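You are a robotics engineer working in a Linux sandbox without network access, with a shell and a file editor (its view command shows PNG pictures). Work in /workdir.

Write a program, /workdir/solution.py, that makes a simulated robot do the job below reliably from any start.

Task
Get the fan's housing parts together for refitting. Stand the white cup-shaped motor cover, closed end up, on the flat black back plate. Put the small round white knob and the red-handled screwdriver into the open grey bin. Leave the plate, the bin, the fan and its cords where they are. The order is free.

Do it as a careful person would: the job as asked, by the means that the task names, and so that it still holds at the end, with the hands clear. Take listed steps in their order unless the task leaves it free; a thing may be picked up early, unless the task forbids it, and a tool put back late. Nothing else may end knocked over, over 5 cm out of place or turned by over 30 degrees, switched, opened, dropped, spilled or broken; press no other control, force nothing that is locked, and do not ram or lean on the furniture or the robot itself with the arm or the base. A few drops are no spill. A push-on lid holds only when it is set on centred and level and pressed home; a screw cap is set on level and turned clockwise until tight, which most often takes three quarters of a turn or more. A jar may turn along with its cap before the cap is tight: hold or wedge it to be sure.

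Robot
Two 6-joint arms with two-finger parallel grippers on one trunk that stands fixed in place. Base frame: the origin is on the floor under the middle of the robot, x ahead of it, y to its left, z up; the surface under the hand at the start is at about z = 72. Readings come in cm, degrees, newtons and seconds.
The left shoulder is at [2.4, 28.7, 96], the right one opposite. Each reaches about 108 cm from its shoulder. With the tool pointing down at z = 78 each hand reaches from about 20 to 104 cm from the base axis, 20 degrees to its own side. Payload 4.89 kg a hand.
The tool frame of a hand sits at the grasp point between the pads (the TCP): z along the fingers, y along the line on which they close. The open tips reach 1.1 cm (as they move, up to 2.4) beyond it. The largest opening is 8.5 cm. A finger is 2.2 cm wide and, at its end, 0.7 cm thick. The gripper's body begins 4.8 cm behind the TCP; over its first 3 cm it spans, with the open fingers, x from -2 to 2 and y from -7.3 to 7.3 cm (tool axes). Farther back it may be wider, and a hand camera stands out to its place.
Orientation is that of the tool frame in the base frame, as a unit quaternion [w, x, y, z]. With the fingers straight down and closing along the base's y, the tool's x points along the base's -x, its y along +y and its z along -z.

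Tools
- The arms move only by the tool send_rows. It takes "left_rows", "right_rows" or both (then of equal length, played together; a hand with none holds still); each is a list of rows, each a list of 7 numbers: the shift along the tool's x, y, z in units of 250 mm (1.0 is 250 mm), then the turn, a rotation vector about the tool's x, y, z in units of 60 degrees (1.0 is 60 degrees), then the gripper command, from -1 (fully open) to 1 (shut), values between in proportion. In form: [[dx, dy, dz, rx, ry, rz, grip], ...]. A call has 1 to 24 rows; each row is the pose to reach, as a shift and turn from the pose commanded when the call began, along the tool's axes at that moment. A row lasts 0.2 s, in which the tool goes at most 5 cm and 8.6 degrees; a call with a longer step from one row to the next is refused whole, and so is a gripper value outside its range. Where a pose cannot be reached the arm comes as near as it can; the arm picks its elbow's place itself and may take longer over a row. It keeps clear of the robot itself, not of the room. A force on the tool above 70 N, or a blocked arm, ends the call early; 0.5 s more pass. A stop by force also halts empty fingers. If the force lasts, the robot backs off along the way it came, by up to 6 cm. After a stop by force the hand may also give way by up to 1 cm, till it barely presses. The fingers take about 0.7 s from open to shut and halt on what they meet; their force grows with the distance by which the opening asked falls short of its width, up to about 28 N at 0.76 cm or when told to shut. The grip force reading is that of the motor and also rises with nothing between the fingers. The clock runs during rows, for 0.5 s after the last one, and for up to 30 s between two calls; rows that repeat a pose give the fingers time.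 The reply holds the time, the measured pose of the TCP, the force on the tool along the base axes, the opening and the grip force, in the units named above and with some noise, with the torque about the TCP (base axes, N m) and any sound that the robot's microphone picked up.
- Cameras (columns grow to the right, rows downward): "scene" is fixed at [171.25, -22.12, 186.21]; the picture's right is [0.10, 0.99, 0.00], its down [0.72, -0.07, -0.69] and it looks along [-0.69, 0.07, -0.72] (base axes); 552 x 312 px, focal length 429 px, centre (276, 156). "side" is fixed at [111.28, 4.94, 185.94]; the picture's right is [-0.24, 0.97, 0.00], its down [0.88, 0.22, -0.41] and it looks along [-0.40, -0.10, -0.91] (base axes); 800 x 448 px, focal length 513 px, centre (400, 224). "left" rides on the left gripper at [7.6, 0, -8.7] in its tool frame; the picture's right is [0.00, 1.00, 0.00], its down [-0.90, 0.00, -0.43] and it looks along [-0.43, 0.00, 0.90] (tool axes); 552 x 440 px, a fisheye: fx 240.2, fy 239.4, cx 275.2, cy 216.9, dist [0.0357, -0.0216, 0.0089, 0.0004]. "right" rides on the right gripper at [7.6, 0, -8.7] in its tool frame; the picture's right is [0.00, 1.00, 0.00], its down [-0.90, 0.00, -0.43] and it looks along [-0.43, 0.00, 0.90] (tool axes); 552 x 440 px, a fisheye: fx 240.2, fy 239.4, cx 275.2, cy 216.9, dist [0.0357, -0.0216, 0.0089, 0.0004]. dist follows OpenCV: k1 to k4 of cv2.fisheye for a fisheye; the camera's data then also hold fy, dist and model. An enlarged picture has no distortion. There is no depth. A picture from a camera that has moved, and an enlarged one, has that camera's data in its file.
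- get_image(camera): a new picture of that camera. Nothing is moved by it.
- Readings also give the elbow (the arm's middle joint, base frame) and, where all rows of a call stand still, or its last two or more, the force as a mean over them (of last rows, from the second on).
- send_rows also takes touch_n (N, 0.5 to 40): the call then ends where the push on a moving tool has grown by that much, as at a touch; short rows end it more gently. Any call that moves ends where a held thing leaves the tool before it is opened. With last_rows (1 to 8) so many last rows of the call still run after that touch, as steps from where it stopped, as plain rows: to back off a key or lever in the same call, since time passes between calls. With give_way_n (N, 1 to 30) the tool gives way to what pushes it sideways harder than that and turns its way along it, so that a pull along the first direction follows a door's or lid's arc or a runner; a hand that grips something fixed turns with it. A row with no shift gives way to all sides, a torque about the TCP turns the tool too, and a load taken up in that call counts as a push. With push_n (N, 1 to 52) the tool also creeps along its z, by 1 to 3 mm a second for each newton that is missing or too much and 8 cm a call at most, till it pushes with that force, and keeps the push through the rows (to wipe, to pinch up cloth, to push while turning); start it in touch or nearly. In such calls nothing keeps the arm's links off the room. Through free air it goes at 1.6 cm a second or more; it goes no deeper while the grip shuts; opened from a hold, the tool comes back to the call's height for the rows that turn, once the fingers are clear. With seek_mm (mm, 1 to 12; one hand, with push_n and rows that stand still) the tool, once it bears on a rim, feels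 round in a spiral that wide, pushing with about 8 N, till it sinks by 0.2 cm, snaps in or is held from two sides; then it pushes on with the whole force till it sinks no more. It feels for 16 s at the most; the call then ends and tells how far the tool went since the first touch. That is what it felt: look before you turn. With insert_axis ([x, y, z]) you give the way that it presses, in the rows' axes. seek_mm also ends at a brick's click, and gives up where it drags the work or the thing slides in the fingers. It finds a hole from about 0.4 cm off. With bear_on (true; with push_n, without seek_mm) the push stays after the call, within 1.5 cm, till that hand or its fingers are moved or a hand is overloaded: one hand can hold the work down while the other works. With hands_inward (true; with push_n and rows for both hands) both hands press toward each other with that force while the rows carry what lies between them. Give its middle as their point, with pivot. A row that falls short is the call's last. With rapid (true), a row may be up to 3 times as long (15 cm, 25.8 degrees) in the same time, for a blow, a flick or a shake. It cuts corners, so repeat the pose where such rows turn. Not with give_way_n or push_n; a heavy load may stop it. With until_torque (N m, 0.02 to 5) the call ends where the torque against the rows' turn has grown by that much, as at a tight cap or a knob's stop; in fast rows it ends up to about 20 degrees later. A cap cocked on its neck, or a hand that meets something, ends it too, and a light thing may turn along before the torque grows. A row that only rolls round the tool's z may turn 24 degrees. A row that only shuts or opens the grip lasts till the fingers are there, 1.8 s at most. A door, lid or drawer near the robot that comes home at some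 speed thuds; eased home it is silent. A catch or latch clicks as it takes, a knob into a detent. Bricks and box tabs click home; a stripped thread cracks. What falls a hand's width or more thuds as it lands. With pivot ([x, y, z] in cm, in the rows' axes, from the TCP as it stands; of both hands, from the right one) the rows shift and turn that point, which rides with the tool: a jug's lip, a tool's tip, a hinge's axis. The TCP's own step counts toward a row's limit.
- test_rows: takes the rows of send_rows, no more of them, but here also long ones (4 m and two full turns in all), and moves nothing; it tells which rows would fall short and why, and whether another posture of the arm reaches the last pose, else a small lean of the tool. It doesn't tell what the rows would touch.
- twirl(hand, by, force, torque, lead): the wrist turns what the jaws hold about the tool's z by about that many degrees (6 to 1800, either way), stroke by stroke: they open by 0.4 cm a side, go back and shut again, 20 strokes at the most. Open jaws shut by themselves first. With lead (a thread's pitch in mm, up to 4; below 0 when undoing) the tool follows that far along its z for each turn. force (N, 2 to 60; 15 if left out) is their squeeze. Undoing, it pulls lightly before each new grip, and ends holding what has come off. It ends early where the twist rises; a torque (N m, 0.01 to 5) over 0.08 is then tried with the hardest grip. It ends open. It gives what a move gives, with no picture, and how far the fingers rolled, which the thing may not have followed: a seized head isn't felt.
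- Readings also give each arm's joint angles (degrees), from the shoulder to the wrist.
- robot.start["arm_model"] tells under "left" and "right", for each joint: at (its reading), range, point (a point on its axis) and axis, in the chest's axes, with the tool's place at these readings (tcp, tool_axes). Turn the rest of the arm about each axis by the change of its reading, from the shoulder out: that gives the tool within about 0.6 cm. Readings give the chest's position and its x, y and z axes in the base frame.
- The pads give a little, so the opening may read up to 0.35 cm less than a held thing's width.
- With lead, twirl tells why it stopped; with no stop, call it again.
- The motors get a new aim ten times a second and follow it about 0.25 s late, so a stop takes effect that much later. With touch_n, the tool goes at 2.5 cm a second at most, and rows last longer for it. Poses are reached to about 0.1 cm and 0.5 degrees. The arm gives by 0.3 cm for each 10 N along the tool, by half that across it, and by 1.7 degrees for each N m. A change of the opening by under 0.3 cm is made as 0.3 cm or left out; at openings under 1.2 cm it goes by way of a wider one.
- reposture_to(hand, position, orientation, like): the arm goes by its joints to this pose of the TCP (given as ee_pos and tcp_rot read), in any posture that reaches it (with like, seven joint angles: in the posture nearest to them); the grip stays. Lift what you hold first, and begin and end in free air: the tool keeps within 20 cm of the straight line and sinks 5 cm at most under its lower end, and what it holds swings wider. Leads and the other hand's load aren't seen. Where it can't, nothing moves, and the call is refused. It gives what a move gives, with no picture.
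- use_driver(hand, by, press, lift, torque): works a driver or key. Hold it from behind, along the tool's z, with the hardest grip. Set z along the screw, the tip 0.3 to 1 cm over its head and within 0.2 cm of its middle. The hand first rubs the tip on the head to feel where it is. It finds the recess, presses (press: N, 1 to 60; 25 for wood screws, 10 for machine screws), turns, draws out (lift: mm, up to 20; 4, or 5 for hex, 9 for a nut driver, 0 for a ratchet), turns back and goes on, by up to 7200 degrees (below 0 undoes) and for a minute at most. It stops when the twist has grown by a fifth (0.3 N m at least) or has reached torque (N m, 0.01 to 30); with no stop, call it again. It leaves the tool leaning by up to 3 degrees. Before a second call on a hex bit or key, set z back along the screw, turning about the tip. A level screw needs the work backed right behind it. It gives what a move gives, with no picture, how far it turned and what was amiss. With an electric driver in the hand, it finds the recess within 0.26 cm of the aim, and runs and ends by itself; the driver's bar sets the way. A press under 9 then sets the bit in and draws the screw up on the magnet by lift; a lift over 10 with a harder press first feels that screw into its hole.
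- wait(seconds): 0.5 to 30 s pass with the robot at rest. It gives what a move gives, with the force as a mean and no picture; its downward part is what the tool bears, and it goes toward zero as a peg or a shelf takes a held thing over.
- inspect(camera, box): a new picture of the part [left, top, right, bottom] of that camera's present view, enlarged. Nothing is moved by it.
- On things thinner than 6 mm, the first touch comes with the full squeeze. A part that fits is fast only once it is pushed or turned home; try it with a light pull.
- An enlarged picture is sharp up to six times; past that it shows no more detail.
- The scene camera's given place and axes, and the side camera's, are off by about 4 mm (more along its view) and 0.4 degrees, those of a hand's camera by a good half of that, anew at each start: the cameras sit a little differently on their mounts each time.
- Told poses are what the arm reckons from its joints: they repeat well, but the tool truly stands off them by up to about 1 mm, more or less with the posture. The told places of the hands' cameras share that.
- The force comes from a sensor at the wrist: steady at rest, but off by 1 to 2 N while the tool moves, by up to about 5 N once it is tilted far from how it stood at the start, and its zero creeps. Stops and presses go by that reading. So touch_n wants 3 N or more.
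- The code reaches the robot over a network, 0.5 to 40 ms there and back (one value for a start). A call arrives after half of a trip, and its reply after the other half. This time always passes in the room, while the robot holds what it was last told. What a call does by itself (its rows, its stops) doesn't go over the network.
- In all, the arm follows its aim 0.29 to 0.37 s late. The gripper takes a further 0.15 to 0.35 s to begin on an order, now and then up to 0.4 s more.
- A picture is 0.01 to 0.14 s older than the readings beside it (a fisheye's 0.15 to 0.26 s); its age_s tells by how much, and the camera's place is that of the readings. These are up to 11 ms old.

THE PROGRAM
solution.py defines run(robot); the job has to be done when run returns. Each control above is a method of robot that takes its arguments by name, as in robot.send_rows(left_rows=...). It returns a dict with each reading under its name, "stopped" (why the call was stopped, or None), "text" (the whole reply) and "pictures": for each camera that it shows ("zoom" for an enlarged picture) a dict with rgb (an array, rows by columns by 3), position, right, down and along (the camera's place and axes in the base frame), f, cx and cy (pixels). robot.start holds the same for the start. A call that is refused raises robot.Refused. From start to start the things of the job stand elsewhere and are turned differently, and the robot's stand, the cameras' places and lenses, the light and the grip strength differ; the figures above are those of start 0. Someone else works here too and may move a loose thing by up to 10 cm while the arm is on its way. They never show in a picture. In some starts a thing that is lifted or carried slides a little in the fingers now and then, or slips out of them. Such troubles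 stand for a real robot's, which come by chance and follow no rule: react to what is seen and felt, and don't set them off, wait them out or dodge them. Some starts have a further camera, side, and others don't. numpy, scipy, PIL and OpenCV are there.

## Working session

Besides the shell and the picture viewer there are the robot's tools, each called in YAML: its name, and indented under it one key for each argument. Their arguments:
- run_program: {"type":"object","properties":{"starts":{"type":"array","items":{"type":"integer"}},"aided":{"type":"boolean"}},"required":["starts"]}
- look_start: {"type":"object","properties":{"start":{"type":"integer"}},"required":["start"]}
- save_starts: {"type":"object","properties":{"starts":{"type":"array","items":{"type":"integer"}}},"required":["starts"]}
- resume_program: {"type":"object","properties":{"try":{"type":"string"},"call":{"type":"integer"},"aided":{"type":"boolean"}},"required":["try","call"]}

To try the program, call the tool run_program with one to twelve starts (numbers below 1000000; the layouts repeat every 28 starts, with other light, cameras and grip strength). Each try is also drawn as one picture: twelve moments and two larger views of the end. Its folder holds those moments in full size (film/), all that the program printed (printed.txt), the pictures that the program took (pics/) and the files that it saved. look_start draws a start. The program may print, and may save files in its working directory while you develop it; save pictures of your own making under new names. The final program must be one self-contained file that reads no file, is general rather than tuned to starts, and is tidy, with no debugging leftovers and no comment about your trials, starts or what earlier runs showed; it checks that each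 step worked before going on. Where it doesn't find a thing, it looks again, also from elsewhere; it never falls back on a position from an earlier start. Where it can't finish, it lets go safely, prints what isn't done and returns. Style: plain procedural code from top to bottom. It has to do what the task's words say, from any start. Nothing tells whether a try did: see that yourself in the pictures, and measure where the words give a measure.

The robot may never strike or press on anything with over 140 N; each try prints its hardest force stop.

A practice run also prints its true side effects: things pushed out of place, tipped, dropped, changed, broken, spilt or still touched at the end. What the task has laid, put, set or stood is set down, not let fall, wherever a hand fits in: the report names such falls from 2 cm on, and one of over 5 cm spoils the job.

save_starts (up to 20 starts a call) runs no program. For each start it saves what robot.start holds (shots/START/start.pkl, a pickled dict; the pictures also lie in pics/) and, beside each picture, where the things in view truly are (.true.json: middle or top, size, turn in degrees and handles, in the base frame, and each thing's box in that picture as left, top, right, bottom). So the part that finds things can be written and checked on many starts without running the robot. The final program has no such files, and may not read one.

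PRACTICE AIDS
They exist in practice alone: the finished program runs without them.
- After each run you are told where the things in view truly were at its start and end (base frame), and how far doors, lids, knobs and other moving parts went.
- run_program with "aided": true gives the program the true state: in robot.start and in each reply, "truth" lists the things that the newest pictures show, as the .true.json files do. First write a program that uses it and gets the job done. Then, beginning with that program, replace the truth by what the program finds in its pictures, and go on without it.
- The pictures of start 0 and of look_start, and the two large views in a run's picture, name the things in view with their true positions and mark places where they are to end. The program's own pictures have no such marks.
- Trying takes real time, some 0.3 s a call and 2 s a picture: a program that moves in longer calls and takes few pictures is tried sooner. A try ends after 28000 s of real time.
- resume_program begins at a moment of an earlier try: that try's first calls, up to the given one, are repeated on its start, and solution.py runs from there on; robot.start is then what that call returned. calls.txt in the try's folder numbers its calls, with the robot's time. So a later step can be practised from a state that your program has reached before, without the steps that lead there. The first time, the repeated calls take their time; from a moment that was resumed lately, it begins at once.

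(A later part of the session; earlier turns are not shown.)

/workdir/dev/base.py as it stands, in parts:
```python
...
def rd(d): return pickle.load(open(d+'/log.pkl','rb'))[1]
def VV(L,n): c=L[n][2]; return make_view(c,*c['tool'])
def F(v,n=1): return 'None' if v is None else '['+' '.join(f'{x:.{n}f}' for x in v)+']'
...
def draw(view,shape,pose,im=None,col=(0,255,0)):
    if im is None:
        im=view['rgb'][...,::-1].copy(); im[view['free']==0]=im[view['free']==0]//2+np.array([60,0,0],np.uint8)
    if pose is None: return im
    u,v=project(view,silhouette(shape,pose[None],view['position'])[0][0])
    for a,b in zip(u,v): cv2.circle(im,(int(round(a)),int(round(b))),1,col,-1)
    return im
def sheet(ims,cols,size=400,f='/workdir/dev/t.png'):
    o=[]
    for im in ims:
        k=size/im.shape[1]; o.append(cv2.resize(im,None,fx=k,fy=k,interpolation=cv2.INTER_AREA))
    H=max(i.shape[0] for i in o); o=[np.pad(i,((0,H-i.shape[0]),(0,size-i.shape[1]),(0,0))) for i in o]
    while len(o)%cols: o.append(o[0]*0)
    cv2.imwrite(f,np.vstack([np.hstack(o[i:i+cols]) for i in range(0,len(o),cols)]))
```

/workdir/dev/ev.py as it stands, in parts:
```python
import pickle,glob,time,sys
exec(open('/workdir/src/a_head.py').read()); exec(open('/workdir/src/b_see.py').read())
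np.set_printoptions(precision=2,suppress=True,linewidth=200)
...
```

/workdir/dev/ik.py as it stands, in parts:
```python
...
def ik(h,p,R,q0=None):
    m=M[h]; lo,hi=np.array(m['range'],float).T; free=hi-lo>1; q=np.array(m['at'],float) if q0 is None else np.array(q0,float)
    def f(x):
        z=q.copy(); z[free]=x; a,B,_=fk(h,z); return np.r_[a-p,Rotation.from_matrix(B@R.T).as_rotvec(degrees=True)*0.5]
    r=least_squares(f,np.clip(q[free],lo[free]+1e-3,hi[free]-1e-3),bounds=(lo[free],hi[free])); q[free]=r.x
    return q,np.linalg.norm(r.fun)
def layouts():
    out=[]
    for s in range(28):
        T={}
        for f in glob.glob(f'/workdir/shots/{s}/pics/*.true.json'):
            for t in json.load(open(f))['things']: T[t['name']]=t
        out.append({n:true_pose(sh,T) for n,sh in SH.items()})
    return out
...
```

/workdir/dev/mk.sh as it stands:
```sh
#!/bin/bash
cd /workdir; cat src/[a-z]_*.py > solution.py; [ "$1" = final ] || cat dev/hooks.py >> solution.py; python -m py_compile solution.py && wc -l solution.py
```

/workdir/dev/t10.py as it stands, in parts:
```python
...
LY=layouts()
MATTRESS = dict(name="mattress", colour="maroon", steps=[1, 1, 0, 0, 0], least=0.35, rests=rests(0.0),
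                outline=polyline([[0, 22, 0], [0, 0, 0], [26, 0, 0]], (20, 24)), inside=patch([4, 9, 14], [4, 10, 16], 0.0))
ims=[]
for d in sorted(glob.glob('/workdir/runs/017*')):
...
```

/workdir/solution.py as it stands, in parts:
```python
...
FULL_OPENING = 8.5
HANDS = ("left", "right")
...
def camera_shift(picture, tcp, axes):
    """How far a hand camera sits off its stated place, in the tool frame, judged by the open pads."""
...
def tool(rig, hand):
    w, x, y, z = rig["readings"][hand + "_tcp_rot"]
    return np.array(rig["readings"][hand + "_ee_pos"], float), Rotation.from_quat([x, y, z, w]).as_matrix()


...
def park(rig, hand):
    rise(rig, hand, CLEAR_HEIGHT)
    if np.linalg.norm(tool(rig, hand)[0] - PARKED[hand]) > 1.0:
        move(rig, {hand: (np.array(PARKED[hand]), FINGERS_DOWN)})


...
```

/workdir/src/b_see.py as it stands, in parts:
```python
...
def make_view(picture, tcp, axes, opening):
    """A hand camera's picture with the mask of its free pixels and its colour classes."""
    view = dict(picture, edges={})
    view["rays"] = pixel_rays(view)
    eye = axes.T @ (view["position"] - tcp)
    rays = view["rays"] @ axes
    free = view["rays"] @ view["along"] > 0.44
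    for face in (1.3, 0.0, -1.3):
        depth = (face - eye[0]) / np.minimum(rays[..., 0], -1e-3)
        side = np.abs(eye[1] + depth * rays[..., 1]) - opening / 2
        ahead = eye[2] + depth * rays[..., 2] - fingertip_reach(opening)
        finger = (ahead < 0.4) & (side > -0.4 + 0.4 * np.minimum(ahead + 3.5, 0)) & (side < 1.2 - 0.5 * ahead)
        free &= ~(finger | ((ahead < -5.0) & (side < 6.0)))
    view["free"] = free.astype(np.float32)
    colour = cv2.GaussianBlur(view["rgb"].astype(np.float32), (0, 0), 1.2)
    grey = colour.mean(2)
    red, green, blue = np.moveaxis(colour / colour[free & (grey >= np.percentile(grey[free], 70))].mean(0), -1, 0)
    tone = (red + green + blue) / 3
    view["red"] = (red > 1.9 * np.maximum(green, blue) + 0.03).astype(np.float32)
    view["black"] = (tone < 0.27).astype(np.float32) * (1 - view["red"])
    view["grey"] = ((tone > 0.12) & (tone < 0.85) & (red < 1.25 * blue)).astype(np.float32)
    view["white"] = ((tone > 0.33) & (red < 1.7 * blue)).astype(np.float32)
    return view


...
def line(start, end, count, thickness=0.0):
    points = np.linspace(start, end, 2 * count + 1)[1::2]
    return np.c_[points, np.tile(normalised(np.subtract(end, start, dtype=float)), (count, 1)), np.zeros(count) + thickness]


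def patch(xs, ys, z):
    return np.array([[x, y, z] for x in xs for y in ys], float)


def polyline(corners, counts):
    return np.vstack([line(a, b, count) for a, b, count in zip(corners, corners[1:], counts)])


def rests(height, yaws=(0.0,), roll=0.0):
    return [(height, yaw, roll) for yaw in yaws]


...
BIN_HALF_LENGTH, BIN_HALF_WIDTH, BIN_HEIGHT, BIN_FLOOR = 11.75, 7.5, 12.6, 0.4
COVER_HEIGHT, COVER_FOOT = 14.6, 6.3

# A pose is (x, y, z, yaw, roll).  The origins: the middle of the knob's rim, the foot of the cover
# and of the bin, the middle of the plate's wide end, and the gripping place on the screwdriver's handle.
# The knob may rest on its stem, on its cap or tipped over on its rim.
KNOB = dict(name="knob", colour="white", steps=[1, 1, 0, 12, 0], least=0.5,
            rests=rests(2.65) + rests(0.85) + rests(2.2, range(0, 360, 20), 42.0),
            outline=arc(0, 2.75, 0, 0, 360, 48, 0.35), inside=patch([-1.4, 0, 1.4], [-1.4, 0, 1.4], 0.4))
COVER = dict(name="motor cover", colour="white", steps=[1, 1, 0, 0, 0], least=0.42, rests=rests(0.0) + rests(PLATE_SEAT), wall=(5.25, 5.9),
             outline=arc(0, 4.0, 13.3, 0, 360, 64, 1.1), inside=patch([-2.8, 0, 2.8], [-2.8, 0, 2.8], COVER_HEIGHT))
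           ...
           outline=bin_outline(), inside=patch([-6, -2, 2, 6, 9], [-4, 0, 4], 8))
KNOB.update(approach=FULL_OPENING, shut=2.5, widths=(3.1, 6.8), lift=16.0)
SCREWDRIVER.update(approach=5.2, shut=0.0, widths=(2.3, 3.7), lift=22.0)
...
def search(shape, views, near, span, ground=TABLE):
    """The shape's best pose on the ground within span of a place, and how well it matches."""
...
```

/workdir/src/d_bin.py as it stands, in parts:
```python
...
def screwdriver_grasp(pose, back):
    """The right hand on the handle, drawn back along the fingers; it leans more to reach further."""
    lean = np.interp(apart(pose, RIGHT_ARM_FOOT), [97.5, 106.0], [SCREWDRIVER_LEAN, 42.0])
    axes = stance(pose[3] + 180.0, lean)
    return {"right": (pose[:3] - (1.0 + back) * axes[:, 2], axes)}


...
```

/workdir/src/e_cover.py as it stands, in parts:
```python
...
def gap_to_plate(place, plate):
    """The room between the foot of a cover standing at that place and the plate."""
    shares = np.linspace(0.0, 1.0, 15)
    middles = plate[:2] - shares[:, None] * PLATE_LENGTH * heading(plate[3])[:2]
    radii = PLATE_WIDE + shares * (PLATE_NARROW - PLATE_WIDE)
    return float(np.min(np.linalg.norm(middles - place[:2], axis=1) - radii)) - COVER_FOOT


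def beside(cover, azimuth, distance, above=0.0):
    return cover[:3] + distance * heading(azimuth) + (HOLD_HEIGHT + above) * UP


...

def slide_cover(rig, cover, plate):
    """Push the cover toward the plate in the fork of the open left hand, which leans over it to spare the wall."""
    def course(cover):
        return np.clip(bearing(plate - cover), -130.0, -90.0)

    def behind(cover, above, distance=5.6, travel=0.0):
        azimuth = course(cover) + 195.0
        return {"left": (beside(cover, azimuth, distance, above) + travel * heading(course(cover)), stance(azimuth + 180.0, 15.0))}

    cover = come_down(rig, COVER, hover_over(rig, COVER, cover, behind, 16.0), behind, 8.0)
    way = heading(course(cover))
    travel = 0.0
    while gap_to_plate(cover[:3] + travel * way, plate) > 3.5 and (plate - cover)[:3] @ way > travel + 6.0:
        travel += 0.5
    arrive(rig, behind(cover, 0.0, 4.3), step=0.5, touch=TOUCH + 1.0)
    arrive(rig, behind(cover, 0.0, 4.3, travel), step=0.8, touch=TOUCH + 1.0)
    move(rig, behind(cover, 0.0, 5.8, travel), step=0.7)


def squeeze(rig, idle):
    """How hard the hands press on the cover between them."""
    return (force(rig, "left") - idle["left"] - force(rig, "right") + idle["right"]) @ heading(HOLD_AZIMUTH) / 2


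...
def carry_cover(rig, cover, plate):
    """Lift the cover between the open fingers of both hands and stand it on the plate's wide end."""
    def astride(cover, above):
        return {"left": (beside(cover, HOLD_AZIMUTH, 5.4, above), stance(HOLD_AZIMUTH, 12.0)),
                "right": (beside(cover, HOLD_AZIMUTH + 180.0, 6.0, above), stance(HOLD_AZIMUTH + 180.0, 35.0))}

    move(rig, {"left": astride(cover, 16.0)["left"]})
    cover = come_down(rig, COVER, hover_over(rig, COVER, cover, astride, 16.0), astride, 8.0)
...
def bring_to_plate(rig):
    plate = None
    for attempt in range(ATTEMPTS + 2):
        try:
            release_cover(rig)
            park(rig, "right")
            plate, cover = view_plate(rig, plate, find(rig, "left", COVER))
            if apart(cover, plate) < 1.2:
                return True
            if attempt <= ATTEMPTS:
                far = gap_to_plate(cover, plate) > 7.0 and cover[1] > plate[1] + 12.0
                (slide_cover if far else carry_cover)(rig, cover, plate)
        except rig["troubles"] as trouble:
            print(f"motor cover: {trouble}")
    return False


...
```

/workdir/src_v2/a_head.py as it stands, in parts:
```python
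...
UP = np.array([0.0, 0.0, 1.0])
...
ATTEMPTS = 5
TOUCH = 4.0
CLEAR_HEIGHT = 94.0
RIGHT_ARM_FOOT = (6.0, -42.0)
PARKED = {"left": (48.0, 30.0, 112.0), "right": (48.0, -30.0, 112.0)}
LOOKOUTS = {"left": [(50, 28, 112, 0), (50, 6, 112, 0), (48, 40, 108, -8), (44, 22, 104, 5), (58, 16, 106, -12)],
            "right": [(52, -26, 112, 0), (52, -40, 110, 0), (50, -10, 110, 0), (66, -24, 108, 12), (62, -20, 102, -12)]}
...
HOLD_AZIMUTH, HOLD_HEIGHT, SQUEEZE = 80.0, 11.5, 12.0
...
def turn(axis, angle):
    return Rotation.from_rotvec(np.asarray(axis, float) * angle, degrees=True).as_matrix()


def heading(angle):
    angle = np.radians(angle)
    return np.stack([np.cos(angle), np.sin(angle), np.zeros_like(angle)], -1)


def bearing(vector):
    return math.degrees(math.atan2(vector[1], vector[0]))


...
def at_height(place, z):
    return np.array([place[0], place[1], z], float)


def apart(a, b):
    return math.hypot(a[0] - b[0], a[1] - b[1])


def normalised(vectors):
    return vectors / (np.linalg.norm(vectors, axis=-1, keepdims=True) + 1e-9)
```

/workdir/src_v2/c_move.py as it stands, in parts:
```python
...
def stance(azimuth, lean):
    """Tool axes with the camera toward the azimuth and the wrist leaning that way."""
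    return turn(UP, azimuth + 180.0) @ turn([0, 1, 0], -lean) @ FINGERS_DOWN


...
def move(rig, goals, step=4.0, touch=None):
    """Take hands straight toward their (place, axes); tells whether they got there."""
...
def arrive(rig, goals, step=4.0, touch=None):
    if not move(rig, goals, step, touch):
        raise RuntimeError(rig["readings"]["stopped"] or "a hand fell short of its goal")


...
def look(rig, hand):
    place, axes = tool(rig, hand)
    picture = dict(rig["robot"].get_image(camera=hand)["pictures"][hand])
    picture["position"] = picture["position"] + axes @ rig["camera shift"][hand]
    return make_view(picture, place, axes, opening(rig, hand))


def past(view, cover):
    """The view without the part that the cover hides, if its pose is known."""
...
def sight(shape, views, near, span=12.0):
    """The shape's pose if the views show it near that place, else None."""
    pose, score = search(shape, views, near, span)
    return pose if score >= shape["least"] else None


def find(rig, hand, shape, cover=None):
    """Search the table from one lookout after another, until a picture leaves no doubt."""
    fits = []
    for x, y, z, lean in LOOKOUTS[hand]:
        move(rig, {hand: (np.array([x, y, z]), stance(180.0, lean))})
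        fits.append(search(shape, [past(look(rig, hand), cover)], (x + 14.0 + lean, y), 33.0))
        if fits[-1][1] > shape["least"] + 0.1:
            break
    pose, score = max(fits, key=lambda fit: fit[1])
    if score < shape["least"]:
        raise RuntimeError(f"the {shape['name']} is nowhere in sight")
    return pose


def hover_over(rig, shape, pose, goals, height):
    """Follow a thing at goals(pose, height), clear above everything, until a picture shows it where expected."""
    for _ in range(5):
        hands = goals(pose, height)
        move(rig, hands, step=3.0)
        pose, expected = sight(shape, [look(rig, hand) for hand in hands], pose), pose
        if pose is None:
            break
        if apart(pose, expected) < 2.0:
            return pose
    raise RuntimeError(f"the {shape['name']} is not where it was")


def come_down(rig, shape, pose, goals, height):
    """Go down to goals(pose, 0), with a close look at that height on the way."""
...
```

View /workdir/runs/018_start5/film.png

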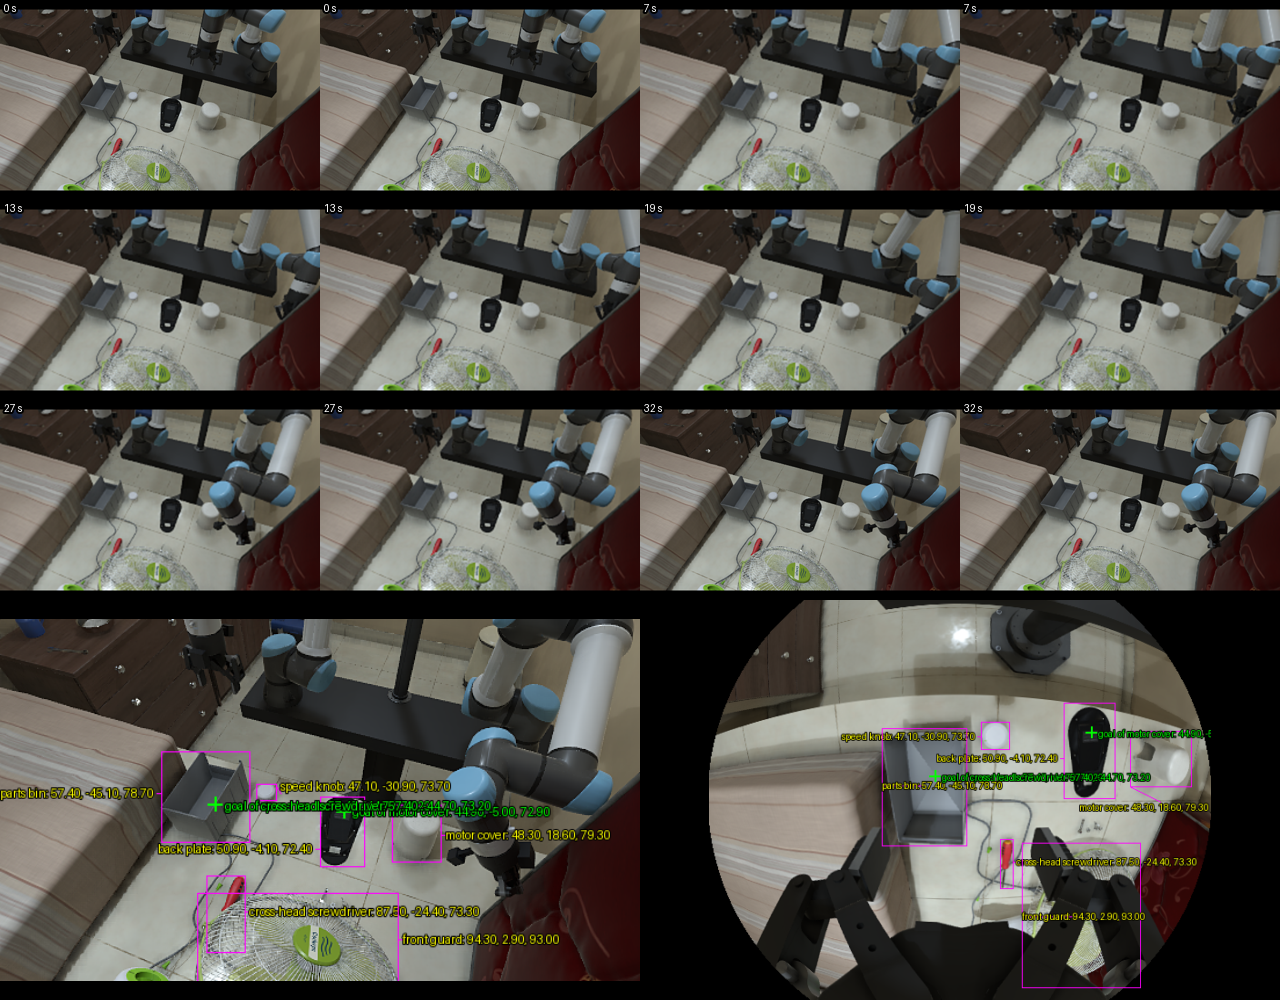

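```bash
cd /workdir; python - <<'EOF'
def sub(f,a,b):
    s=open(f).read(); assert s.count(a)==1,(f,a,s.count(a)); open(f,'w').write(s.replace(a,b))
f='src/a_head.py'
sub(f,'''RIGHT_ARM_FOOT = (6.0, -42.0)
''','''ARM_FOOT = {"left": np.array([6.0, 42.0, 96.0]), "right": np.array([6.0, -42.0, 96.0])}
''')
sub(f,'''[(50, 28, 112, 0), (50, 6, 112, 0), (48, 40, 108, -8), (44, 22, 104, 5), (58, 16, 106, -12)]''','''[(52, 28, 112, 10), (60, 18, 110, 6), (48, 40, 110, 16), (54, 4, 112, 6), (46, 30, 108, -4)]''')
f='src/b_see.py'
sub(f,'''    view["black"] =''','''    view["maroon"] = ((red > 1.3 * green) & (green < 0.3)).astype(np.float32)
    view["black"] =''')
sub(f,'''KNOB.update(''','''MATTRESS = dict(name="mattress", colour="maroon", steps=[1, 1, 0, 0, 0], least=0.35, rests=rests(0.0),
                outline=polyline([[0, 22, 0], [0, 0, 0], [26, 0, 0]], (20, 24)), inside=patch([4, 9, 14], [4, 10, 16], 0.0))
KNOB.update(''')
f='src/c_move.py'
sub(f,'(x + 14.0 + lean, y), 33.0))','(x + 18.0, y), 38.0))')
sub(f,'''    """Follow a thing at goals(pose, height), clear above everything, until a picture shows it where expected."""
    for _ in range(5):
        hands = goals(pose, height)
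        move(rig, hands, step=3.0)
        pose, expected = sight(shape, [look(rig, hand) for hand in hands], pose), pose
        if pose is None:
            break
        if apart(pose, expected) < 2.0:
            return pose
    raise RuntimeError(f"the {shape['name']} is not where it was")
''','''    """Go to goals(pose, height), clear above everything, and see that the thing is still there."""
    hands = goals(pose, height)
    move(rig, hands, step=3.0)
    pose, expected = sight(shape, [look(rig, hand) for hand in hands], pose), pose
    if pose is None or apart(pose, expected) > 2.5:
        raise RuntimeError(f"the {shape['name']} is not where it was")
    return pose
''')
f='src/d_bin.py'
sub(f,'RIGHT_ARM_FOOT','ARM_FOOT["right"]')
f='src/e_cover.py'
s=open(f).read()
a=s.index('def slide_cover'); b=s.index('def squeeze')
s=s[:a]+'''def view_mattress(rig, cover):
    """The corner of the mattress that stands beyond the cover, as seen from the free space above the cover."""
    move(rig, {"left": (at_height(cover[:2] + [2.0, -7.0], 108.0), stance(180.0, 15.0))})
    corner = sight(MATTRESS, [past(look(rig, "left"), cover)], cover + 12.0, 28.0)
    if corner is None:
        corner = find(rig, "left", MATTRESS, cover)
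    return corner[:2] - MATTRESS_BULGE


def room_left(goal, corner):
    """How far the left hand, its camera, its wrist and the end of its forearm keep from the mattress."""
    place, axes = goal["left"]
    wrist = place - 24.2 * axes[:, 2]
    reach = bearing(wrist - ARM_FOOT["left"]) + math.degrees(math.asin(13.3 / apart(wrist, ARM_FOOT["left"])))
    points = np.vstack([place + HAND_HULL @ axes.T, wrist + 5.0 * heading(np.arange(0.0, 360.0, 20.0)),
                        wrist + patch([-6.0], [6.0, 12.0, 18.0], 0.0) @ turn(UP, reach).T])
    return float(np.maximum(np.linalg.norm(np.maximum(corner - points[:, :2], 0.0), axis=1), 0.0).min())


def astride(cover, above):
    """Both hands with their open fingers against opposite sides of the cover."""
    return {"left": (beside(cover, HOLD_AZIMUTH, 5.4, above), stance(HOLD_AZIMUTH, 12.0)),
            "right": (beside(cover, HOLD_AZIMUTH + 180.0, 6.0, above), stance(HOLD_AZIMUTH + 180.0, 35.0))}


def behind(cover, above, azimuth, distance=5.6):
    """The open left hand as a fork against the cover; it leans over the cover to spare the wall."""
    return {"left": (beside(cover, azimuth, distance, above), stance(azimuth + 180.0, 15.0))}


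def plan_slide(cover, plate, corner):
    """The fork's azimuth and the shift that bring the cover nearest to the plate, or None if it can be lifted as it stands."""
    def cramped(goal):
        return 30.0 * max(0.0, 2.0 - room_left(goal, corner))

    def cost(place):
        return apart(place, plate) + cramped(astride(place, 0.0))

    strip = min(cover[0], plate[0], corner[0] - 12.0) - 0.1, max(cover[0], corner[0]) + 0.1
    best, plan = cost(cover) - 5.0, None
    for course in range(-170, -69, 5):
        fork, azimuth = min((cramped(behind(cover, 0.0, course + 180.0 + skew)) + abs(skew - 15) / 15.0, course + 180.0 + skew)
                            for skew in range(-45, 46, 15))
        for travel in range(1, 60):
            place = cover[:3] + travel * heading(course)
            if gap_to_plate(place, plate) < min(3.5, gap_to_plate(cover, plate)) or not strip[0] < place[0] < strip[1]:
                break
            if fork + cost(place) < best:
                best, plan = fork + cost(place), (azimuth, travel * heading(course))
    return plan


def slide_cover(rig, cover, azimuth, shift):
    goals = partial(behind, azimuth=azimuth)
    move(rig, goals(cover[:3] + 6.0 * normalised(shift), 16.0))
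    arrive(rig, goals(cover, 16.0), step=1.0, touch=TOUCH + 2.0)
    cover = come_down(rig, COVER, hover_over(rig, COVER, cover, goals, 16.0), goals, 8.0)
    arrive(rig, goals(cover, 0.0, distance=4.3), step=0.5, touch=TOUCH + 1.0)
    arrive(rig, goals(cover[:3] + shift, 0.0, distance=4.3), step=0.8, touch=TOUCH + 1.0)
    move(rig, goals(cover[:3] + shift, 0.0, distance=5.8), step=0.7)


'''+s[b:]
open(f,'w').write(s)
sub(f,'''    def astride(cover, above):
        return {"left": (beside(cover, HOLD_AZIMUTH, 5.4, above), stance(HOLD_AZIMUTH, 12.0)),
                "right": (beside(cover, HOLD_AZIMUTH + 180.0, 6.0, above), stance(HOLD_AZIMUTH + 180.0, 35.0))}

''','')
sub(f,'''    plate = None
    for attempt in range(ATTEMPTS + 2):''','''    plate = corner = None
    for attempt in range(ATTEMPTS + 3):''')
sub(f,'''            if attempt <= ATTEMPTS:
                far = gap_to_plate(cover, plate) > 7.0 and cover[1] > plate[1] + 12.0
                (slide_cover if far else carry_cover)(rig, cover, plate)
''','''            if attempt == ATTEMPTS + 2:
                break
            if corner is None:
                corner = view_mattress(rig, cover)
            plan = plan_slide(cover, plate, corner)
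            if plan is None:
                carry_cover(rig, cover, plate)
            else:
                slide_cover(rig, cover, *plan)
''')
f='src/b_see.py'
sub(f,'''COVER_HEIGHT, COVER_FOOT = 14.6, 6.3
''','''COVER_HEIGHT, COVER_FOOT = 14.6, 6.3
MATTRESS_BULGE = (3.0, 0.0)
HAND_HULL = np.vstack([patch([-1.1, 1.1], [-5.0, 5.0], 1.1), patch([-2, 0, 2], np.linspace(-7.3, 7.3, 9), -4.8),
                       patch([10.0], [-2.5, 0, 2.5], -8.7)])
''')
EOF
cat > dev/t12.py <<'EOF'
exec(open('/workdir/dev/ik.py').read().split("if __name__")[0])
for s,l in enumerate(layouts()):
    b=l['bin']; c0=l['motor cover']; p=l['back plate']; o=[]
    for cx in (3.9,7.7):
        c=c0.copy(); corner=b[:2]+[cx,85]; true=b[:2]+[6.5,85.5]; t0=time.time(); o.append('|')
        for k in range(4):
            pl=plan_slide(c,p,corner)
            if pl is None: break
            o.append(f"az{pl[0]:.0f} c{bearing(pl[1]):.0f} t{np.linalg.norm(pl[1]):.0f} room{room_left(behind(c,0,pl[0]),true):.1f}"); c[:3]+=pl[1]
        o.append(f"carry{F((c-b)[:2],0)} d{apart(c,p):.0f} room{room_left(astride(c,0),true):.1f} {time.time()-t0:.1f}s")
    print(s,F((c0-b)[:2],0),*o)
EOF
python dev/t12.py
```

```text
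0 [-4 73] | az95 c-100 t7 room6.6 carry[-5 66] d17 room7.0 0.0s | az120 c-75 t6 room8.1 carry[-3 67] d17 room4.0 0.0s
1 [1 74] | az50 c-145 t19 room5.4 carry[-14 63] d18 room16.5 0.1s | az50 c-145 t19 room5.4 carry[-14 63] d18 room16.5 0.1s
2 [-8 86] | az115 c-80 t20 room9.3 carry[-5 66] d17 room6.9 0.0s | az115 c-80 t20 room9.3 carry[-5 66] d17 room6.9 0.0s
3 [2 78] | az65 c-85 t26 room2.7 carry[4 52] d18 room8.2 0.1s | az130 c-80 t29 room1.3 carry[7 49] d17 room8.0 0.1s
4 [-6 88] | az100 c-95 t20 room5.3 carry[-7 68] d17 room8.5 0.1s | az115 c-80 t20 room6.5 carry[-2 68] d17 room3.4 0.0s
5 [-9 63] | az95 c-100 t7 room17.5 carry[-10 56] d17 room17.2 0.0s | az95 c-100 t7 room17.5 carry[-10 56] d17 room17.2 0.0s
6 [3 63] | az80 c-115 t7 room10.7 carry[-0 57] d17 room12.0 0.0s | az80 c-115 t7 room10.7 carry[-0 57] d17 room12.0 0.0s
7 [-4 75] | az120 c-75 t25 room7.2 carry[2 51] d27 room9.8 0.1s | az125 c-70 t34 room7.5 az90 c-105 t14 room24.4 carry[4 29] d17 room27.0 0.2s
8 [-6 87] | az120 c-75 t28 room7.4 carry[1 60] d17 room9.6 0.1s | az125 c-70 t31 room7.3 carry[4 57] d17 room7.5 0.0s
9 [-14 75] | az110 c-85 t21 room15.7 carry[-12 54] d17 room20.4 0.0s | az110 c-85 t21 room15.7 carry[-12 54] d17 room20.4 0.0s
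10 [6 73] | az80 c-115 t18 room6.3 carry[-2 57] d17 room12.2 0.1s | az80 c-115 t18 room6.3 carry[-2 57] d17 room12.2 0.1s
11 [-9 79] | az105 c-90 t15 room8.9 carry[-9 64] d23 room10.9 0.0s | az105 c-90 t15 room8.9 carry[-9 64] d23 room10.9 0.0s
12 [-9 65] | carry[-9 65] d21 room10.7 0.0s | carry[-9 65] d21 room10.7 0.0s
13 [-4 84] | az115 c-95 t36 room4.7 carry[-7 48] d18 room15.5 0.1s | az95 c-100 t36 room3.2 carry[-10 49] d17 room18.0 0.1s
14 [2 72] | az110 c-85 t19 room5.3 carry[4 53] d20 room6.6 0.1s | az115 c-80 t24 room5.0 carry[6 48] d17 room8.6 0.1s
15 [-14 70] | carry[-14 70] d22 room14.5 0.0s | carry[-14 70] d22 room14.5 0.0s
16 [4 64] | az100 c-95 t24 room8.1 carry[2 40] d17 room16.8 0.1s | az100 c-95 t24 room8.1 carry[2 40] d17 room16.8 0.1s
17 [-6 84] | az105 c-90 t20 room6.6 carry[-6 64] d17 room9.5 0.0s | az105 c-90 t20 room6.6 carry[-6 64] d17 room9.5 0.0s
18 [-5 78] | az125 c-70 t15 room6.8 carry[0 64] d26 room5.0 0.0s | az125 c-70 t15 room6.8 carry[0 64] d26 room5.0 0.0s
19 [3 59] | az105 c-90 t14 room10.1 carry[3 45] d17 room11.6 0.1s | az115 c-80 t17 room10.0 carry[6 43] d17 room13.8 0.1s
20 [-6 74] | az100 c-95 t14 room7.5 carry[-7 61] d18 room12.2 0.0s | az100 c-95 t14 room7.5 carry[-7 61] d18 room12.2 0.0s
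21 [3 79] | az-35 c-170 t10 room2.3 carry[-7 77] d31 room5.4 0.1s | az150 c-75 t18 room2.4 carry[7 61] d18 room6.3 0.1s
22 [-1 73] | az75 c-120 t16 room7.2 carry[-9 59] d17 room14.3 0.1s | az75 c-120 t16 room7.2 carry[-9 59] d17 room14.3 0.1s
23 [2 81] | az105 c-90 t34 room0.0 carry[2 47] d17 room13.3 0.1s | az135 c-90 t34 room1.6 carry[2 47] d17 room13.3 0.1s
24 [-2 71] | az115 c-80 t5 room7.0 carry[-1 66] d28 room3.6 0.0s | carry[-2 71] d33 room2.8 0.0s
25 [3 70] | az105 c-90 t13 room7.7 carry[3 57] d26 room5.5 0.1s | az110 c-85 t33 room7.5 carry[6 37] d18 room19.6 0.1s
26 [0 83] | az90 c-105 t21 room0.0 carry[-5 63] d28 room9.2 0.1s | az120 c-75 t21 room1.3 carry[6 63] d29 room5.8 0.1s
27 [-14 86] | az125 c-70 t8 room15.1 carry[-11 78] d28 room9.1 0.0s | az125 c-70 t8 room15.1 carry[-11 78] d28 room9.1 0.0s
```

```bash
cd /workdir; dev/mk.sh; cat >> solution.py <<'EOF'
def _run(robot):
    rig = {"robot": robot, "readings": robot.start, "asked": dict.fromkeys(HANDS, FULL_OPENING), "camera shift": {}, "taken from": None}
    for hand in HANDS:
        rig["camera shift"][hand] = camera_shift(robot.start["pictures"][hand], *tool(rig, hand))
    park(rig, "right")
    cover=find(rig,"left",COVER)
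    print(view_mattress(rig,cover))
    move(rig, {"left": (at_height(cover[:2] + [0.0, -2.0], 104.0), stance(180.0, 25.0))})
    look(rig,"left")
EOF
cat > dev/t13.py <<'EOF'
exec(open('/workdir/dev/ik.py').read().split("if __name__")[0])
for x in (45,55,65,75,82):
  o=[]
  for ab in (0,16):
    y=10.; q=None
    while True:
        p,R=astride(np.array([x,y,72,0,0]),ab)['right']; q,e=ik('right',p,R,q)
        if e>0.1: break
        y+=1
    o.append((ab,y-1,round(apart((x,y-1),ARM_FOOT['right']),1)))
  print(x,o)
for az in (-40,0,40,90,135,160):
  for c in ((52,40),(60,52),(76,50)):
    q,e=ik('left',*behind(np.array([*c,72,0,0]),0,az)['left'],[0,20,0,90,90,90,az]); print(az,c,F(q,0),round(e,2))
EOF
python dev/t13.py
```

```text
896 solution.py
45 [(0, 61.0, 110.1), (16, 59.0, 108.3)]
55 [(0, 56.0, 109.6), (16, 54.0, 107.8)]
65 [(0, 50.0, 109.3), (16, 47.0, 106.8)]
75 [(0, 41.0, 107.9), (16, 38.0, 105.6)]
82 [(0, 33.0, 106.8), (16, 30.0, 104.7)]
-40 (52, 40) [-15 15 0 130 153 78 -54] 0.0
-40 (60, 52) [-25 23 0 115 145 76 -65] 0.0
-40 (76, 50) [-18 40 0 86 134 77 -57] 0.0
0 (52, 40) [-15 16 0 130 160 86 -14] 0.0
0 (60, 52) [-25 25 0 115 154 84 -24] 0.0
0 (76, 50) [-18 41 0 87 142 85 -17] 0.0
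40 (52, 40) [-14 16 0 130 159 97 25] 0.0
40 (60, 52) [-24 25 0 115 155 94 15] 0.0
40 (76, 50) [-17 41 0 87 141 96 22] 0.0
90 (52, 40) [-14 14 0 129 146 105 76] 0.0
90 (60, 52) [-24 24 0 114 144 104 65] 0.0
90 (76, 50) [-17 40 0 86 130 104 72] 0.0
135 (52, 40) [-14 12 0 127 131 103 122] 0.0
135 (60, 52) [-24 22 0 113 129 104 112] 0.0
135 (76, 50) [-17 39 0 84 115 103 119] 0.0
160 (52, 40) [-14 11 0 126 124 98 147] 0.0
160 (60, 52) [-24 21 0 112 122 100 137] 0.0
160 (76, 50) [-17 39 0 83 109 99 144] 0.0
```

run_program:
  starts: [21,23,26,3,13,4,2,10,15,9,19,27]
  aided: true

```text
start 21: the program ran to its end; ended at 11 s after 9 calls; force stops 0; side effects: none; picture: runs/019_start21/film.png
truly, at the start (base frame, cm): motor cover middle [75.0, 48.9, 79.3], turned -81.0 degrees; back plate middle [67.0, 22.3, 72.4], turned 25.0 degrees; speed knob middle [68.4, -11.9, 73.7], turned 130.0 degrees; parts bin middle [72.4, -30.1, 78.7], turned -89.0 degrees; cross-head screwdriver middle [102.5, -9.4, 73.3], turned 93.0 degrees; pivot bolt middle [88.3, 13.9, 72.5], turned -93.0 degrees
truly, at the end (base frame, cm): motor cover middle [75.0, 48.9, 79.3], turned -81.0 degrees; back plate middle [67.0, 22.3, 72.4], turned 25.0 degrees; speed knob middle [68.4, -11.9, 73.7], turned 130.0 degrees; parts bin middle [72.4, -30.1, 78.7], turned -89.0 degrees; cross-head screwdriver middle [102.5, -9.4, 73.3], turned 93.0 degrees
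[78.11 54.79]

start 23: the program ran to its end; ended at 8 s after 7 calls; force stops 0; side effects: none; picture: runs/019_start23/film.png
truly, at the start (base frame, cm): motor cover middle [58.9, 51.6, 79.3], turned -79.0 degrees; back plate middle [48.4, 5.1, 72.4], turned 58.0 degrees; speed knob middle [47.1, -13.1, 73.7], turned 33.0 degrees; parts bin middle [57.4, -30.1, 78.7], turned -89.0 degrees; cross-head screwdriver middle [87.5, -9.4, 73.3], turned 93.0 degrees; front guard middle [94.3, 17.9, 93.0], turned 18.0 degrees
truly, at the end (base frame, cm): motor cover middle [58.9, 51.6, 79.3], turned -79.0 degrees; back plate middle [48.4, 5.1, 72.4], turned 58.0 degrees; speed knob middle [47.1, -13.1, 73.7], turned 33.0 degrees; parts bin middle [57.4, -30.1, 78.7], turned -89.0 degrees; cross-head screwdriver middle [87.5, -9.4, 73.3], turned 93.0 degrees
[62.9  55.45]

start 26: the program ran to its end; ended at 9 s after 7 calls; force stops 0; side effects: none; picture: runs/019_start26/film.png
truly, at the start (base frame, cm): motor cover middle [72.5, 53.2, 79.3], turned -111.0 degrees; back plate middle [72.0, 11.0, 72.4], turned 0.0 degrees; speed knob middle [68.6, -10.4, 73.7], turned 153.0 degrees; parts bin middle [72.4, -30.1, 78.7], turned -89.0 degrees; cross-head screwdriver middle [102.5, -9.4, 73.3], turned 93.0 degrees
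truly, at the end (base frame, cm): motor cover middle [72.5, 53.2, 79.3], turned -111.0 degrees; back plate middle [72.0, 11.0, 72.4], turned 0.0 degrees; speed knob middle [68.6, -10.4, 73.7], turned 153.0 degrees; parts bin middle [72.4, -30.1, 78.7], turned -89.0 degrees; cross-head screwdriver middle [102.5, -9.4, 73.3], turned 93.0 degrees
[76.75 54.61]

start 3: the program ran to its end; ended at 8 s after 7 calls; force stops 0; side effects: none; picture: runs/019_start3/film.png
truly, at the start (base frame, cm): motor cover middle [59.0, 43.3, 79.3], turned 30.0 degrees; back plate middle [50.8, 5.6, 72.4], turned 34.0 degrees; speed knob middle [53.6, -22.6, 73.7], turned -173.0 degrees; parts bin middle [57.4, -35.1, 78.7], turned -89.0 degrees; cross-head screwdriver middle [87.5, -14.4, 73.3], turned 93.0 degrees; front guard middle [94.3, 12.9, 93.0], turned 18.0 degrees; pivot bolt middle [73.3, 8.9, 72.5], turned -93.0 degrees; pivot nut middle [75.0, 12.1, 72.3], turned -70.0 degrees; swing cord toggle middle [81.1, -20.0, 72.5], turned -98.0 degrees; fan rotor middle [96.5, 12.8, 89.9], turned to 0.0 degrees (shut 0.0, open 360.0); mains cord middle [85.0, -17.8, 73.1]
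truly, at the end (base frame, cm): motor cover middle [59.0, 43.3, 79.3], turned 30.0 degrees; back plate middle [50.8, 5.6, 72.4], turned 34.0 degrees; speed knob middle [53.6, -22.6, 73.7], turned -173.0 degrees; parts bin middle [57.4, -35.1, 78.7], turned -89.0 degrees; cross-head screwdriver middle [87.5, -14.4, 73.3], turned 93.0 degrees
truly, parts that move: fan rotor turns from 0 (shut) to 360 (open) degrees: 0 at the start, 0 to 0 on the way, 0 at the end
[63.28 49.49]

start 13: the program ran to its end; ended at 8 s after 7 calls; force stops 0; side effects: none; picture: runs/019_start13/film.png
truly, at the start (base frame, cm): motor cover middle [68.6, 39.6, 79.3], turned -33.0 degrees; back plate middle [64.6, -12.7, 72.4], turned -92.0 degrees; speed knob middle [67.8, -28.5, 73.7], turned -162.0 degrees; parts bin middle [72.4, -45.1, 78.7], turned -89.0 degrees; cross-head screwdriver middle [102.5, -24.4, 73.3], turned 93.0 degrees
truly, at the end (base frame, cm): motor cover middle [68.6, 39.6, 79.3], turned -33.0 degrees; back plate middle [64.6, -12.7, 72.4], turned -92.0 degrees; speed knob middle [67.8, -28.5, 73.7], turned -162.0 degrees; parts bin middle [72.4, -45.1, 78.7], turned -89.0 degrees; cross-head screwdriver middle [102.5, -24.4, 73.3], turned 93.0 degrees
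[76.68 40.44]

start 4: the program ran to its end; ended at 8 s after 7 calls; force stops 0; side effects: none; picture: runs/019_start4/film.png
truly, at the start (base frame, cm): motor cover middle [51.8, 43.2, 79.3], turned -91.0 degrees; back plate middle [47.6, 6.2, 72.4], turned 96.0 degrees; speed knob middle [41.9, -27.6, 73.7], turned -21.0 degrees; parts bin middle [57.4, -45.1, 78.7], turned -89.0 degrees; cross-head screwdriver middle [87.5, -24.4, 73.3], turned 93.0 degrees; front guard middle [94.3, 2.9, 93.0], turned 18.0 degrees; pivot bolt middle [73.3, -1.1, 72.5], turned -93.0 degrees; fan rotor middle [96.5, 2.8, 89.9], turned to 0.0 degrees (shut 0.0, open 360.0)
truly, at the end (base frame, cm): motor cover middle [51.8, 43.2, 79.3], turned -91.0 degrees; back plate middle [47.6, 6.2, 72.4], turned 96.0 degrees; speed knob middle [41.9, -27.6, 73.7], turned -21.0 degrees; parts bin middle [57.4, -45.1, 78.7], turned -89.0 degrees; cross-head screwdriver middle [87.5, -24.4, 73.3], turned 93.0 degrees
truly, parts that move: fan rotor turns from 0 (shut) to 360 (open) degrees: 0 at the start, 0 to 0 on the way, 0 at the end
[63.83 39.88]

start 2: the program ran to its end; ended at 8 s after 7 calls; force stops 0; side effects: none; picture: runs/019_start2/film.png
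truly, at the start (base frame, cm): motor cover middle [64.0, 55.9, 79.3], turned -116.0 degrees; back plate middle [65.4, 14.7, 72.4], turned -154.0 degrees; speed knob middle [60.3, -7.7, 73.7], turned -143.0 degrees; parts bin middle [72.4, -30.1, 78.7], turned -89.0 degrees; cross-head screwdriver middle [102.5, -9.4, 73.3], turned 93.0 degrees
truly, at the end (base frame, cm): motor cover middle [64.0, 55.9, 79.3], turned -116.0 degrees; back plate middle [65.4, 14.7, 72.4], turned -154.0 degrees; speed knob middle [60.3, -7.7, 73.7], turned -143.0 degrees; parts bin middle [72.4, -30.1, 78.7], turned -89.0 degrees; cross-head screwdriver middle [102.5, -9.4, 73.3], turned 93.0 degrees
[79.11 54.78]

start 10: the program ran to its end; ended at 8 s after 7 calls; force stops 0; side effects: none; picture: runs/019_start10/film.png
truly, at the start (base frame, cm): motor cover middle [57.9, 33.3, 79.3], turned -67.0 degrees; back plate middle [45.8, -4.2, 72.4], turned -163.0 degrees; speed knob middle [52.7, -25.1, 73.7], turned -107.0 degrees; parts bin middle [52.4, -40.1, 78.7], turned -89.0 degrees; cross-head screwdriver middle [82.5, -19.4, 73.3], turned 93.0 degrees; front guard middle [89.3, 7.9, 93.0], turned 18.0 degrees; pivot nut middle [70.0, 7.1, 72.3], turned -70.0 degrees; pivot bolt middle [68.3, 3.9, 72.5], turned -93.0 degrees; fan rotor middle [91.5, 7.8, 89.9], turned to 0.0 degrees (shut 0.0, open 360.0); swing cord toggle middle [76.1, -25.0, 72.5], turned -98.0 degrees; mains cord middle [80.0, -22.8, 73.1]
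truly, at the end (base frame, cm): motor cover middle [57.9, 33.3, 79.3], turned -67.0 degrees; back plate middle [45.8, -4.2, 72.4], turned -163.0 degrees; speed knob middle [52.7, -25.1, 73.7], turned -107.0 degrees; parts bin middle [52.4, -40.1, 78.7], turned -89.0 degrees; cross-head screwdriver middle [82.5, -19.4, 73.3], turned 93.0 degrees; front guard middle [89.3, 7.9, 93.0], turned 18.0 degrees; pivot nut middle [70.0, 7.1, 72.3], turned -70.0 degrees; pivot bolt middle [68.3, 3.9, 72.5], turned -93.0 degrees; fan rotor middle [91.5, 7.8, 89.9], turned to 0.0 degrees (shut 0.0, open 360.0)
truly, parts that move: fan rotor turns from 0 (shut) to 360 (open) degrees: 0 at the start, 0 to 0 on the way, 0 at the end
[57.99 44.56]

start 15: the program ran to its end; ended at 7 s after 7 calls; force stops 0; side effects: none; picture: runs/019_start15/film.png
truly, at the start (base frame, cm): motor cover middle [58.4, 40.1, 79.3], turned -97.0 degrees; back plate middle [64.8, 14.7, 72.4], turned 159.0 degrees; speed knob middle [72.3, -14.7, 73.7], turned -140.0 degrees; parts bin middle [72.4, -30.1, 78.7], turned -89.0 degrees; cross-head screwdriver middle [102.5, -9.4, 73.3], turned 93.0 degrees
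truly, at the end (base frame, cm): motor cover middle [58.4, 40.1, 79.3], turned -97.0 degrees; back plate middle [64.8, 14.7, 72.4], turned 159.0 degrees; speed knob middle [72.3, -14.7, 73.7], turned -140.0 degrees; parts bin middle [72.4, -30.1, 78.7], turned -89.0 degrees; cross-head screwdriver middle [102.5, -9.4, 73.3], turned 93.0 degrees
[79.91 55.12]

start 9: the program ran to its end; ended at 7 s after 7 calls; force stops 0; side effects: none; picture: runs/019_start9/film.png
truly, at the start (base frame, cm): motor cover middle [43.4, 39.9, 79.3], turned 6.0 degrees; back plate middle [49.4, 3.2, 72.4], turned 112.0 degrees; speed knob middle [41.6, -20.0, 73.7], turned 112.0 degrees; parts bin middle [57.4, -35.1, 78.7], turned -89.0 degrees; cross-head screwdriver middle [87.5, -14.4, 73.3], turned 93.0 degrees; front guard middle [94.3, 12.9, 93.0], turned 18.0 degrees; pivot bolt middle [73.3, 8.9, 72.5], turned -93.0 degrees; fan rotor middle [96.5, 12.8, 89.9], turned to 0.0 degrees (shut 0.0, open 360.0)
truly, at the end (base frame, cm): motor cover middle [43.4, 39.9, 79.3], turned 6.0 degrees; back plate middle [49.4, 3.2, 72.4], turned 112.0 degrees; speed knob middle [41.6, -20.0, 73.7], turned 112.0 degrees; parts bin middle [57.4, -35.1, 78.7], turned -89.0 degrees; cross-head screwdriver middle [87.5, -14.4, 73.3], turned 93.0 degrees
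truly, parts that move: fan rotor turns from 0 (shut) to 360 (open) degrees: 0 at the start, 0 to 0 on the way, 0 at the end
[61.36 49.71]

start 19: the program ran to its end; ended at 8 s after 7 calls; force stops 0; side effects: none; picture: runs/019_start19/film.png
truly, at the start (base frame, cm): motor cover middle [60.6, 19.6, 79.3], turned -84.0 degrees; back plate middle [47.4, -3.2, 72.4], turned 33.0 degrees; speed knob middle [52.0, -26.6, 73.7], turned 155.0 degrees; parts bin middle [57.4, -40.1, 78.7], turned -89.0 degrees; cross-head screwdriver middle [87.5, -19.4, 73.3], turned 93.0 degrees; front guard middle [94.3, 7.9, 93.0], turned 18.0 degrees; pivot bolt middle [73.3, 3.9, 72.5], turned -93.0 degrees
truly, at the end (base frame, cm): motor cover middle [60.6, 19.6, 79.3], turned -84.0 degrees; back plate middle [47.4, -3.2, 72.4], turned 33.0 degrees; speed knob middle [52.0, -26.6, 73.7], turned 155.0 degrees; parts bin middle [57.4, -40.1, 78.7], turned -89.0 degrees; cross-head screwdriver middle [87.5, -19.4, 73.3], turned 93.0 degrees; front guard middle [94.3, 7.9, 93.0], turned 18.0 degrees; pivot nut middle [75.0, 7.1, 72.3], turned -70.0 degrees; pivot bolt middle [73.3, 3.9, 72.5], turned -93.0 degrees; fan rotor middle [96.5, 7.8, 89.9], turned to 0.0 degrees (shut 0.0, open 360.0)
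truly, parts that move: fan rotor turns from 0 (shut) to 360 (open) degrees: 0 at the start, 0 to 0 on the way, 0 at the end
[61.65 46.22]

start 27: the program ran to its end; ended at 7 s after 7 calls; force stops 0; side effects: none; picture: runs/019_start27/film.png
truly, at the start (base frame, cm): motor cover middle [58.4, 46.2, 79.3], turned -3.0 degrees; back plate middle [65.4, 17.2, 72.4], turned 33.0 degrees; speed knob middle [58.7, -26.7, 73.7], turned 76.0 degrees; parts bin middle [72.4, -40.1, 78.7], turned -89.0 degrees; cross-head screwdriver middle [102.5, -19.4, 73.3], turned 93.0 degrees
truly, at the end (base frame, cm): motor cover middle [58.4, 46.2, 79.3], turned -3.0 degrees; back plate middle [65.4, 17.2, 72.4], turned 33.0 degrees; speed knob middle [58.7, -26.7, 73.7], turned 76.0 degrees; parts bin middle [72.4, -40.1, 78.7], turned -89.0 degrees; cross-head screwdriver middle [102.5, -19.4, 73.3], turned 93.0 degrees
[79.63 44.8 ]
```

```bash
cd /workdir; cat > dev/t10.py <<'EOF'
exec(open('/workdir/dev/ik.py').read().split("if __name__")[0])
LY=layouts()
V2=dict(MATTRESS,outline=np.vstack([MATTRESS['outline'],line([0.3,0.3,12],[0.3,0.3,45],16)]))
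ims=[]
for d in sorted(glob.glob('/workdir/runs/019*')):
    L=rd(d); l=LY[int(d.split('start')[1])%28]; b=l['bin']; out=[]
    I=[i for i,e in enumerate(L) if e[0]=='look'][-2:]
    for sh in (MATTRESS,V2):
      out.append('|')
      for i in I:
        v=past(VV(L,i),l['motor cover'])
        c,s=search(sh,[v],l['motor cover']+12,28)
        out.append((F((c-b)[:2])+f'{s:.2f}' if c is not None else '-'))
        if i==I[0] and sh is MATTRESS: ims.append(draw(v,sh,c)[:340,140:])
    print(d[-11:],F((l['motor cover']-b)[:2],0),*out)
sheet(ims,4,412)
EOF
python dev/t10.py
```

```text
019_start10 [6 73] | [8.5 84.2]0.62 [9.3 84.3]0.64 | [8.4 85.2]0.61 [7.1 85.3]0.55
019_start13 [-4 84] | [9.4 84.3]0.72 [9.5 84.4]0.77 | [9.4 84.4]0.65 [9.5 84.3]0.71
019_start15 [-14 70] | [10.5 84.8]0.68 [10.7 85.5]0.76 | [10.5 84.7]0.60 [10.7 85.5]0.75
019_start19 [3 59] | [7.3 85.9]0.73 [9.4 85.9]0.66 | [7.3 85.9]0.72 [8.6 85.9]0.61
/019_start2 [-8 86] | [9.8 84.5]0.67 [10.4 84.3]0.77 | [7.2 84.4]0.64 [10.4 84.3]0.69
019_start21 [3 79] | [9.1 84.4]0.57 [9.2 85.1]0.71 | [7.2 85.3]0.65 [9.1 85.1]0.63
019_start23 [2 81] | [8.5 84.4]0.77 [9.2 84.3]0.57 | [8.6 85.1]0.65 [9.1 85.0]0.56
019_start26 [0 83] | [7.3 84.3]0.71 [9.5 84.4]0.63 | [7.3 84.3]0.62 [7.2 84.3]0.57
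019_start27 [-14 86] | [10.3 84.5]0.64 [10.5 84.3]0.78 | [7.0 84.5]0.63 [10.5 84.4]0.67
/019_start3 [2 78] | [6.0 85.1]0.58 [9.3 85.1]0.73 | [7.2 85.1]0.59 [9.2 85.1]0.66
/019_start4 [-6 88] | [9.4 84.5]0.71 [9.6 84.4]0.79 | [9.4 84.5]0.64 [9.7 85.8]0.73
/019_start9 [-14 75] | [7.0 84.4]0.69 [10.6 84.4]0.78 | [10.0 85.4]0.68 [10.6 84.4]0.72
```

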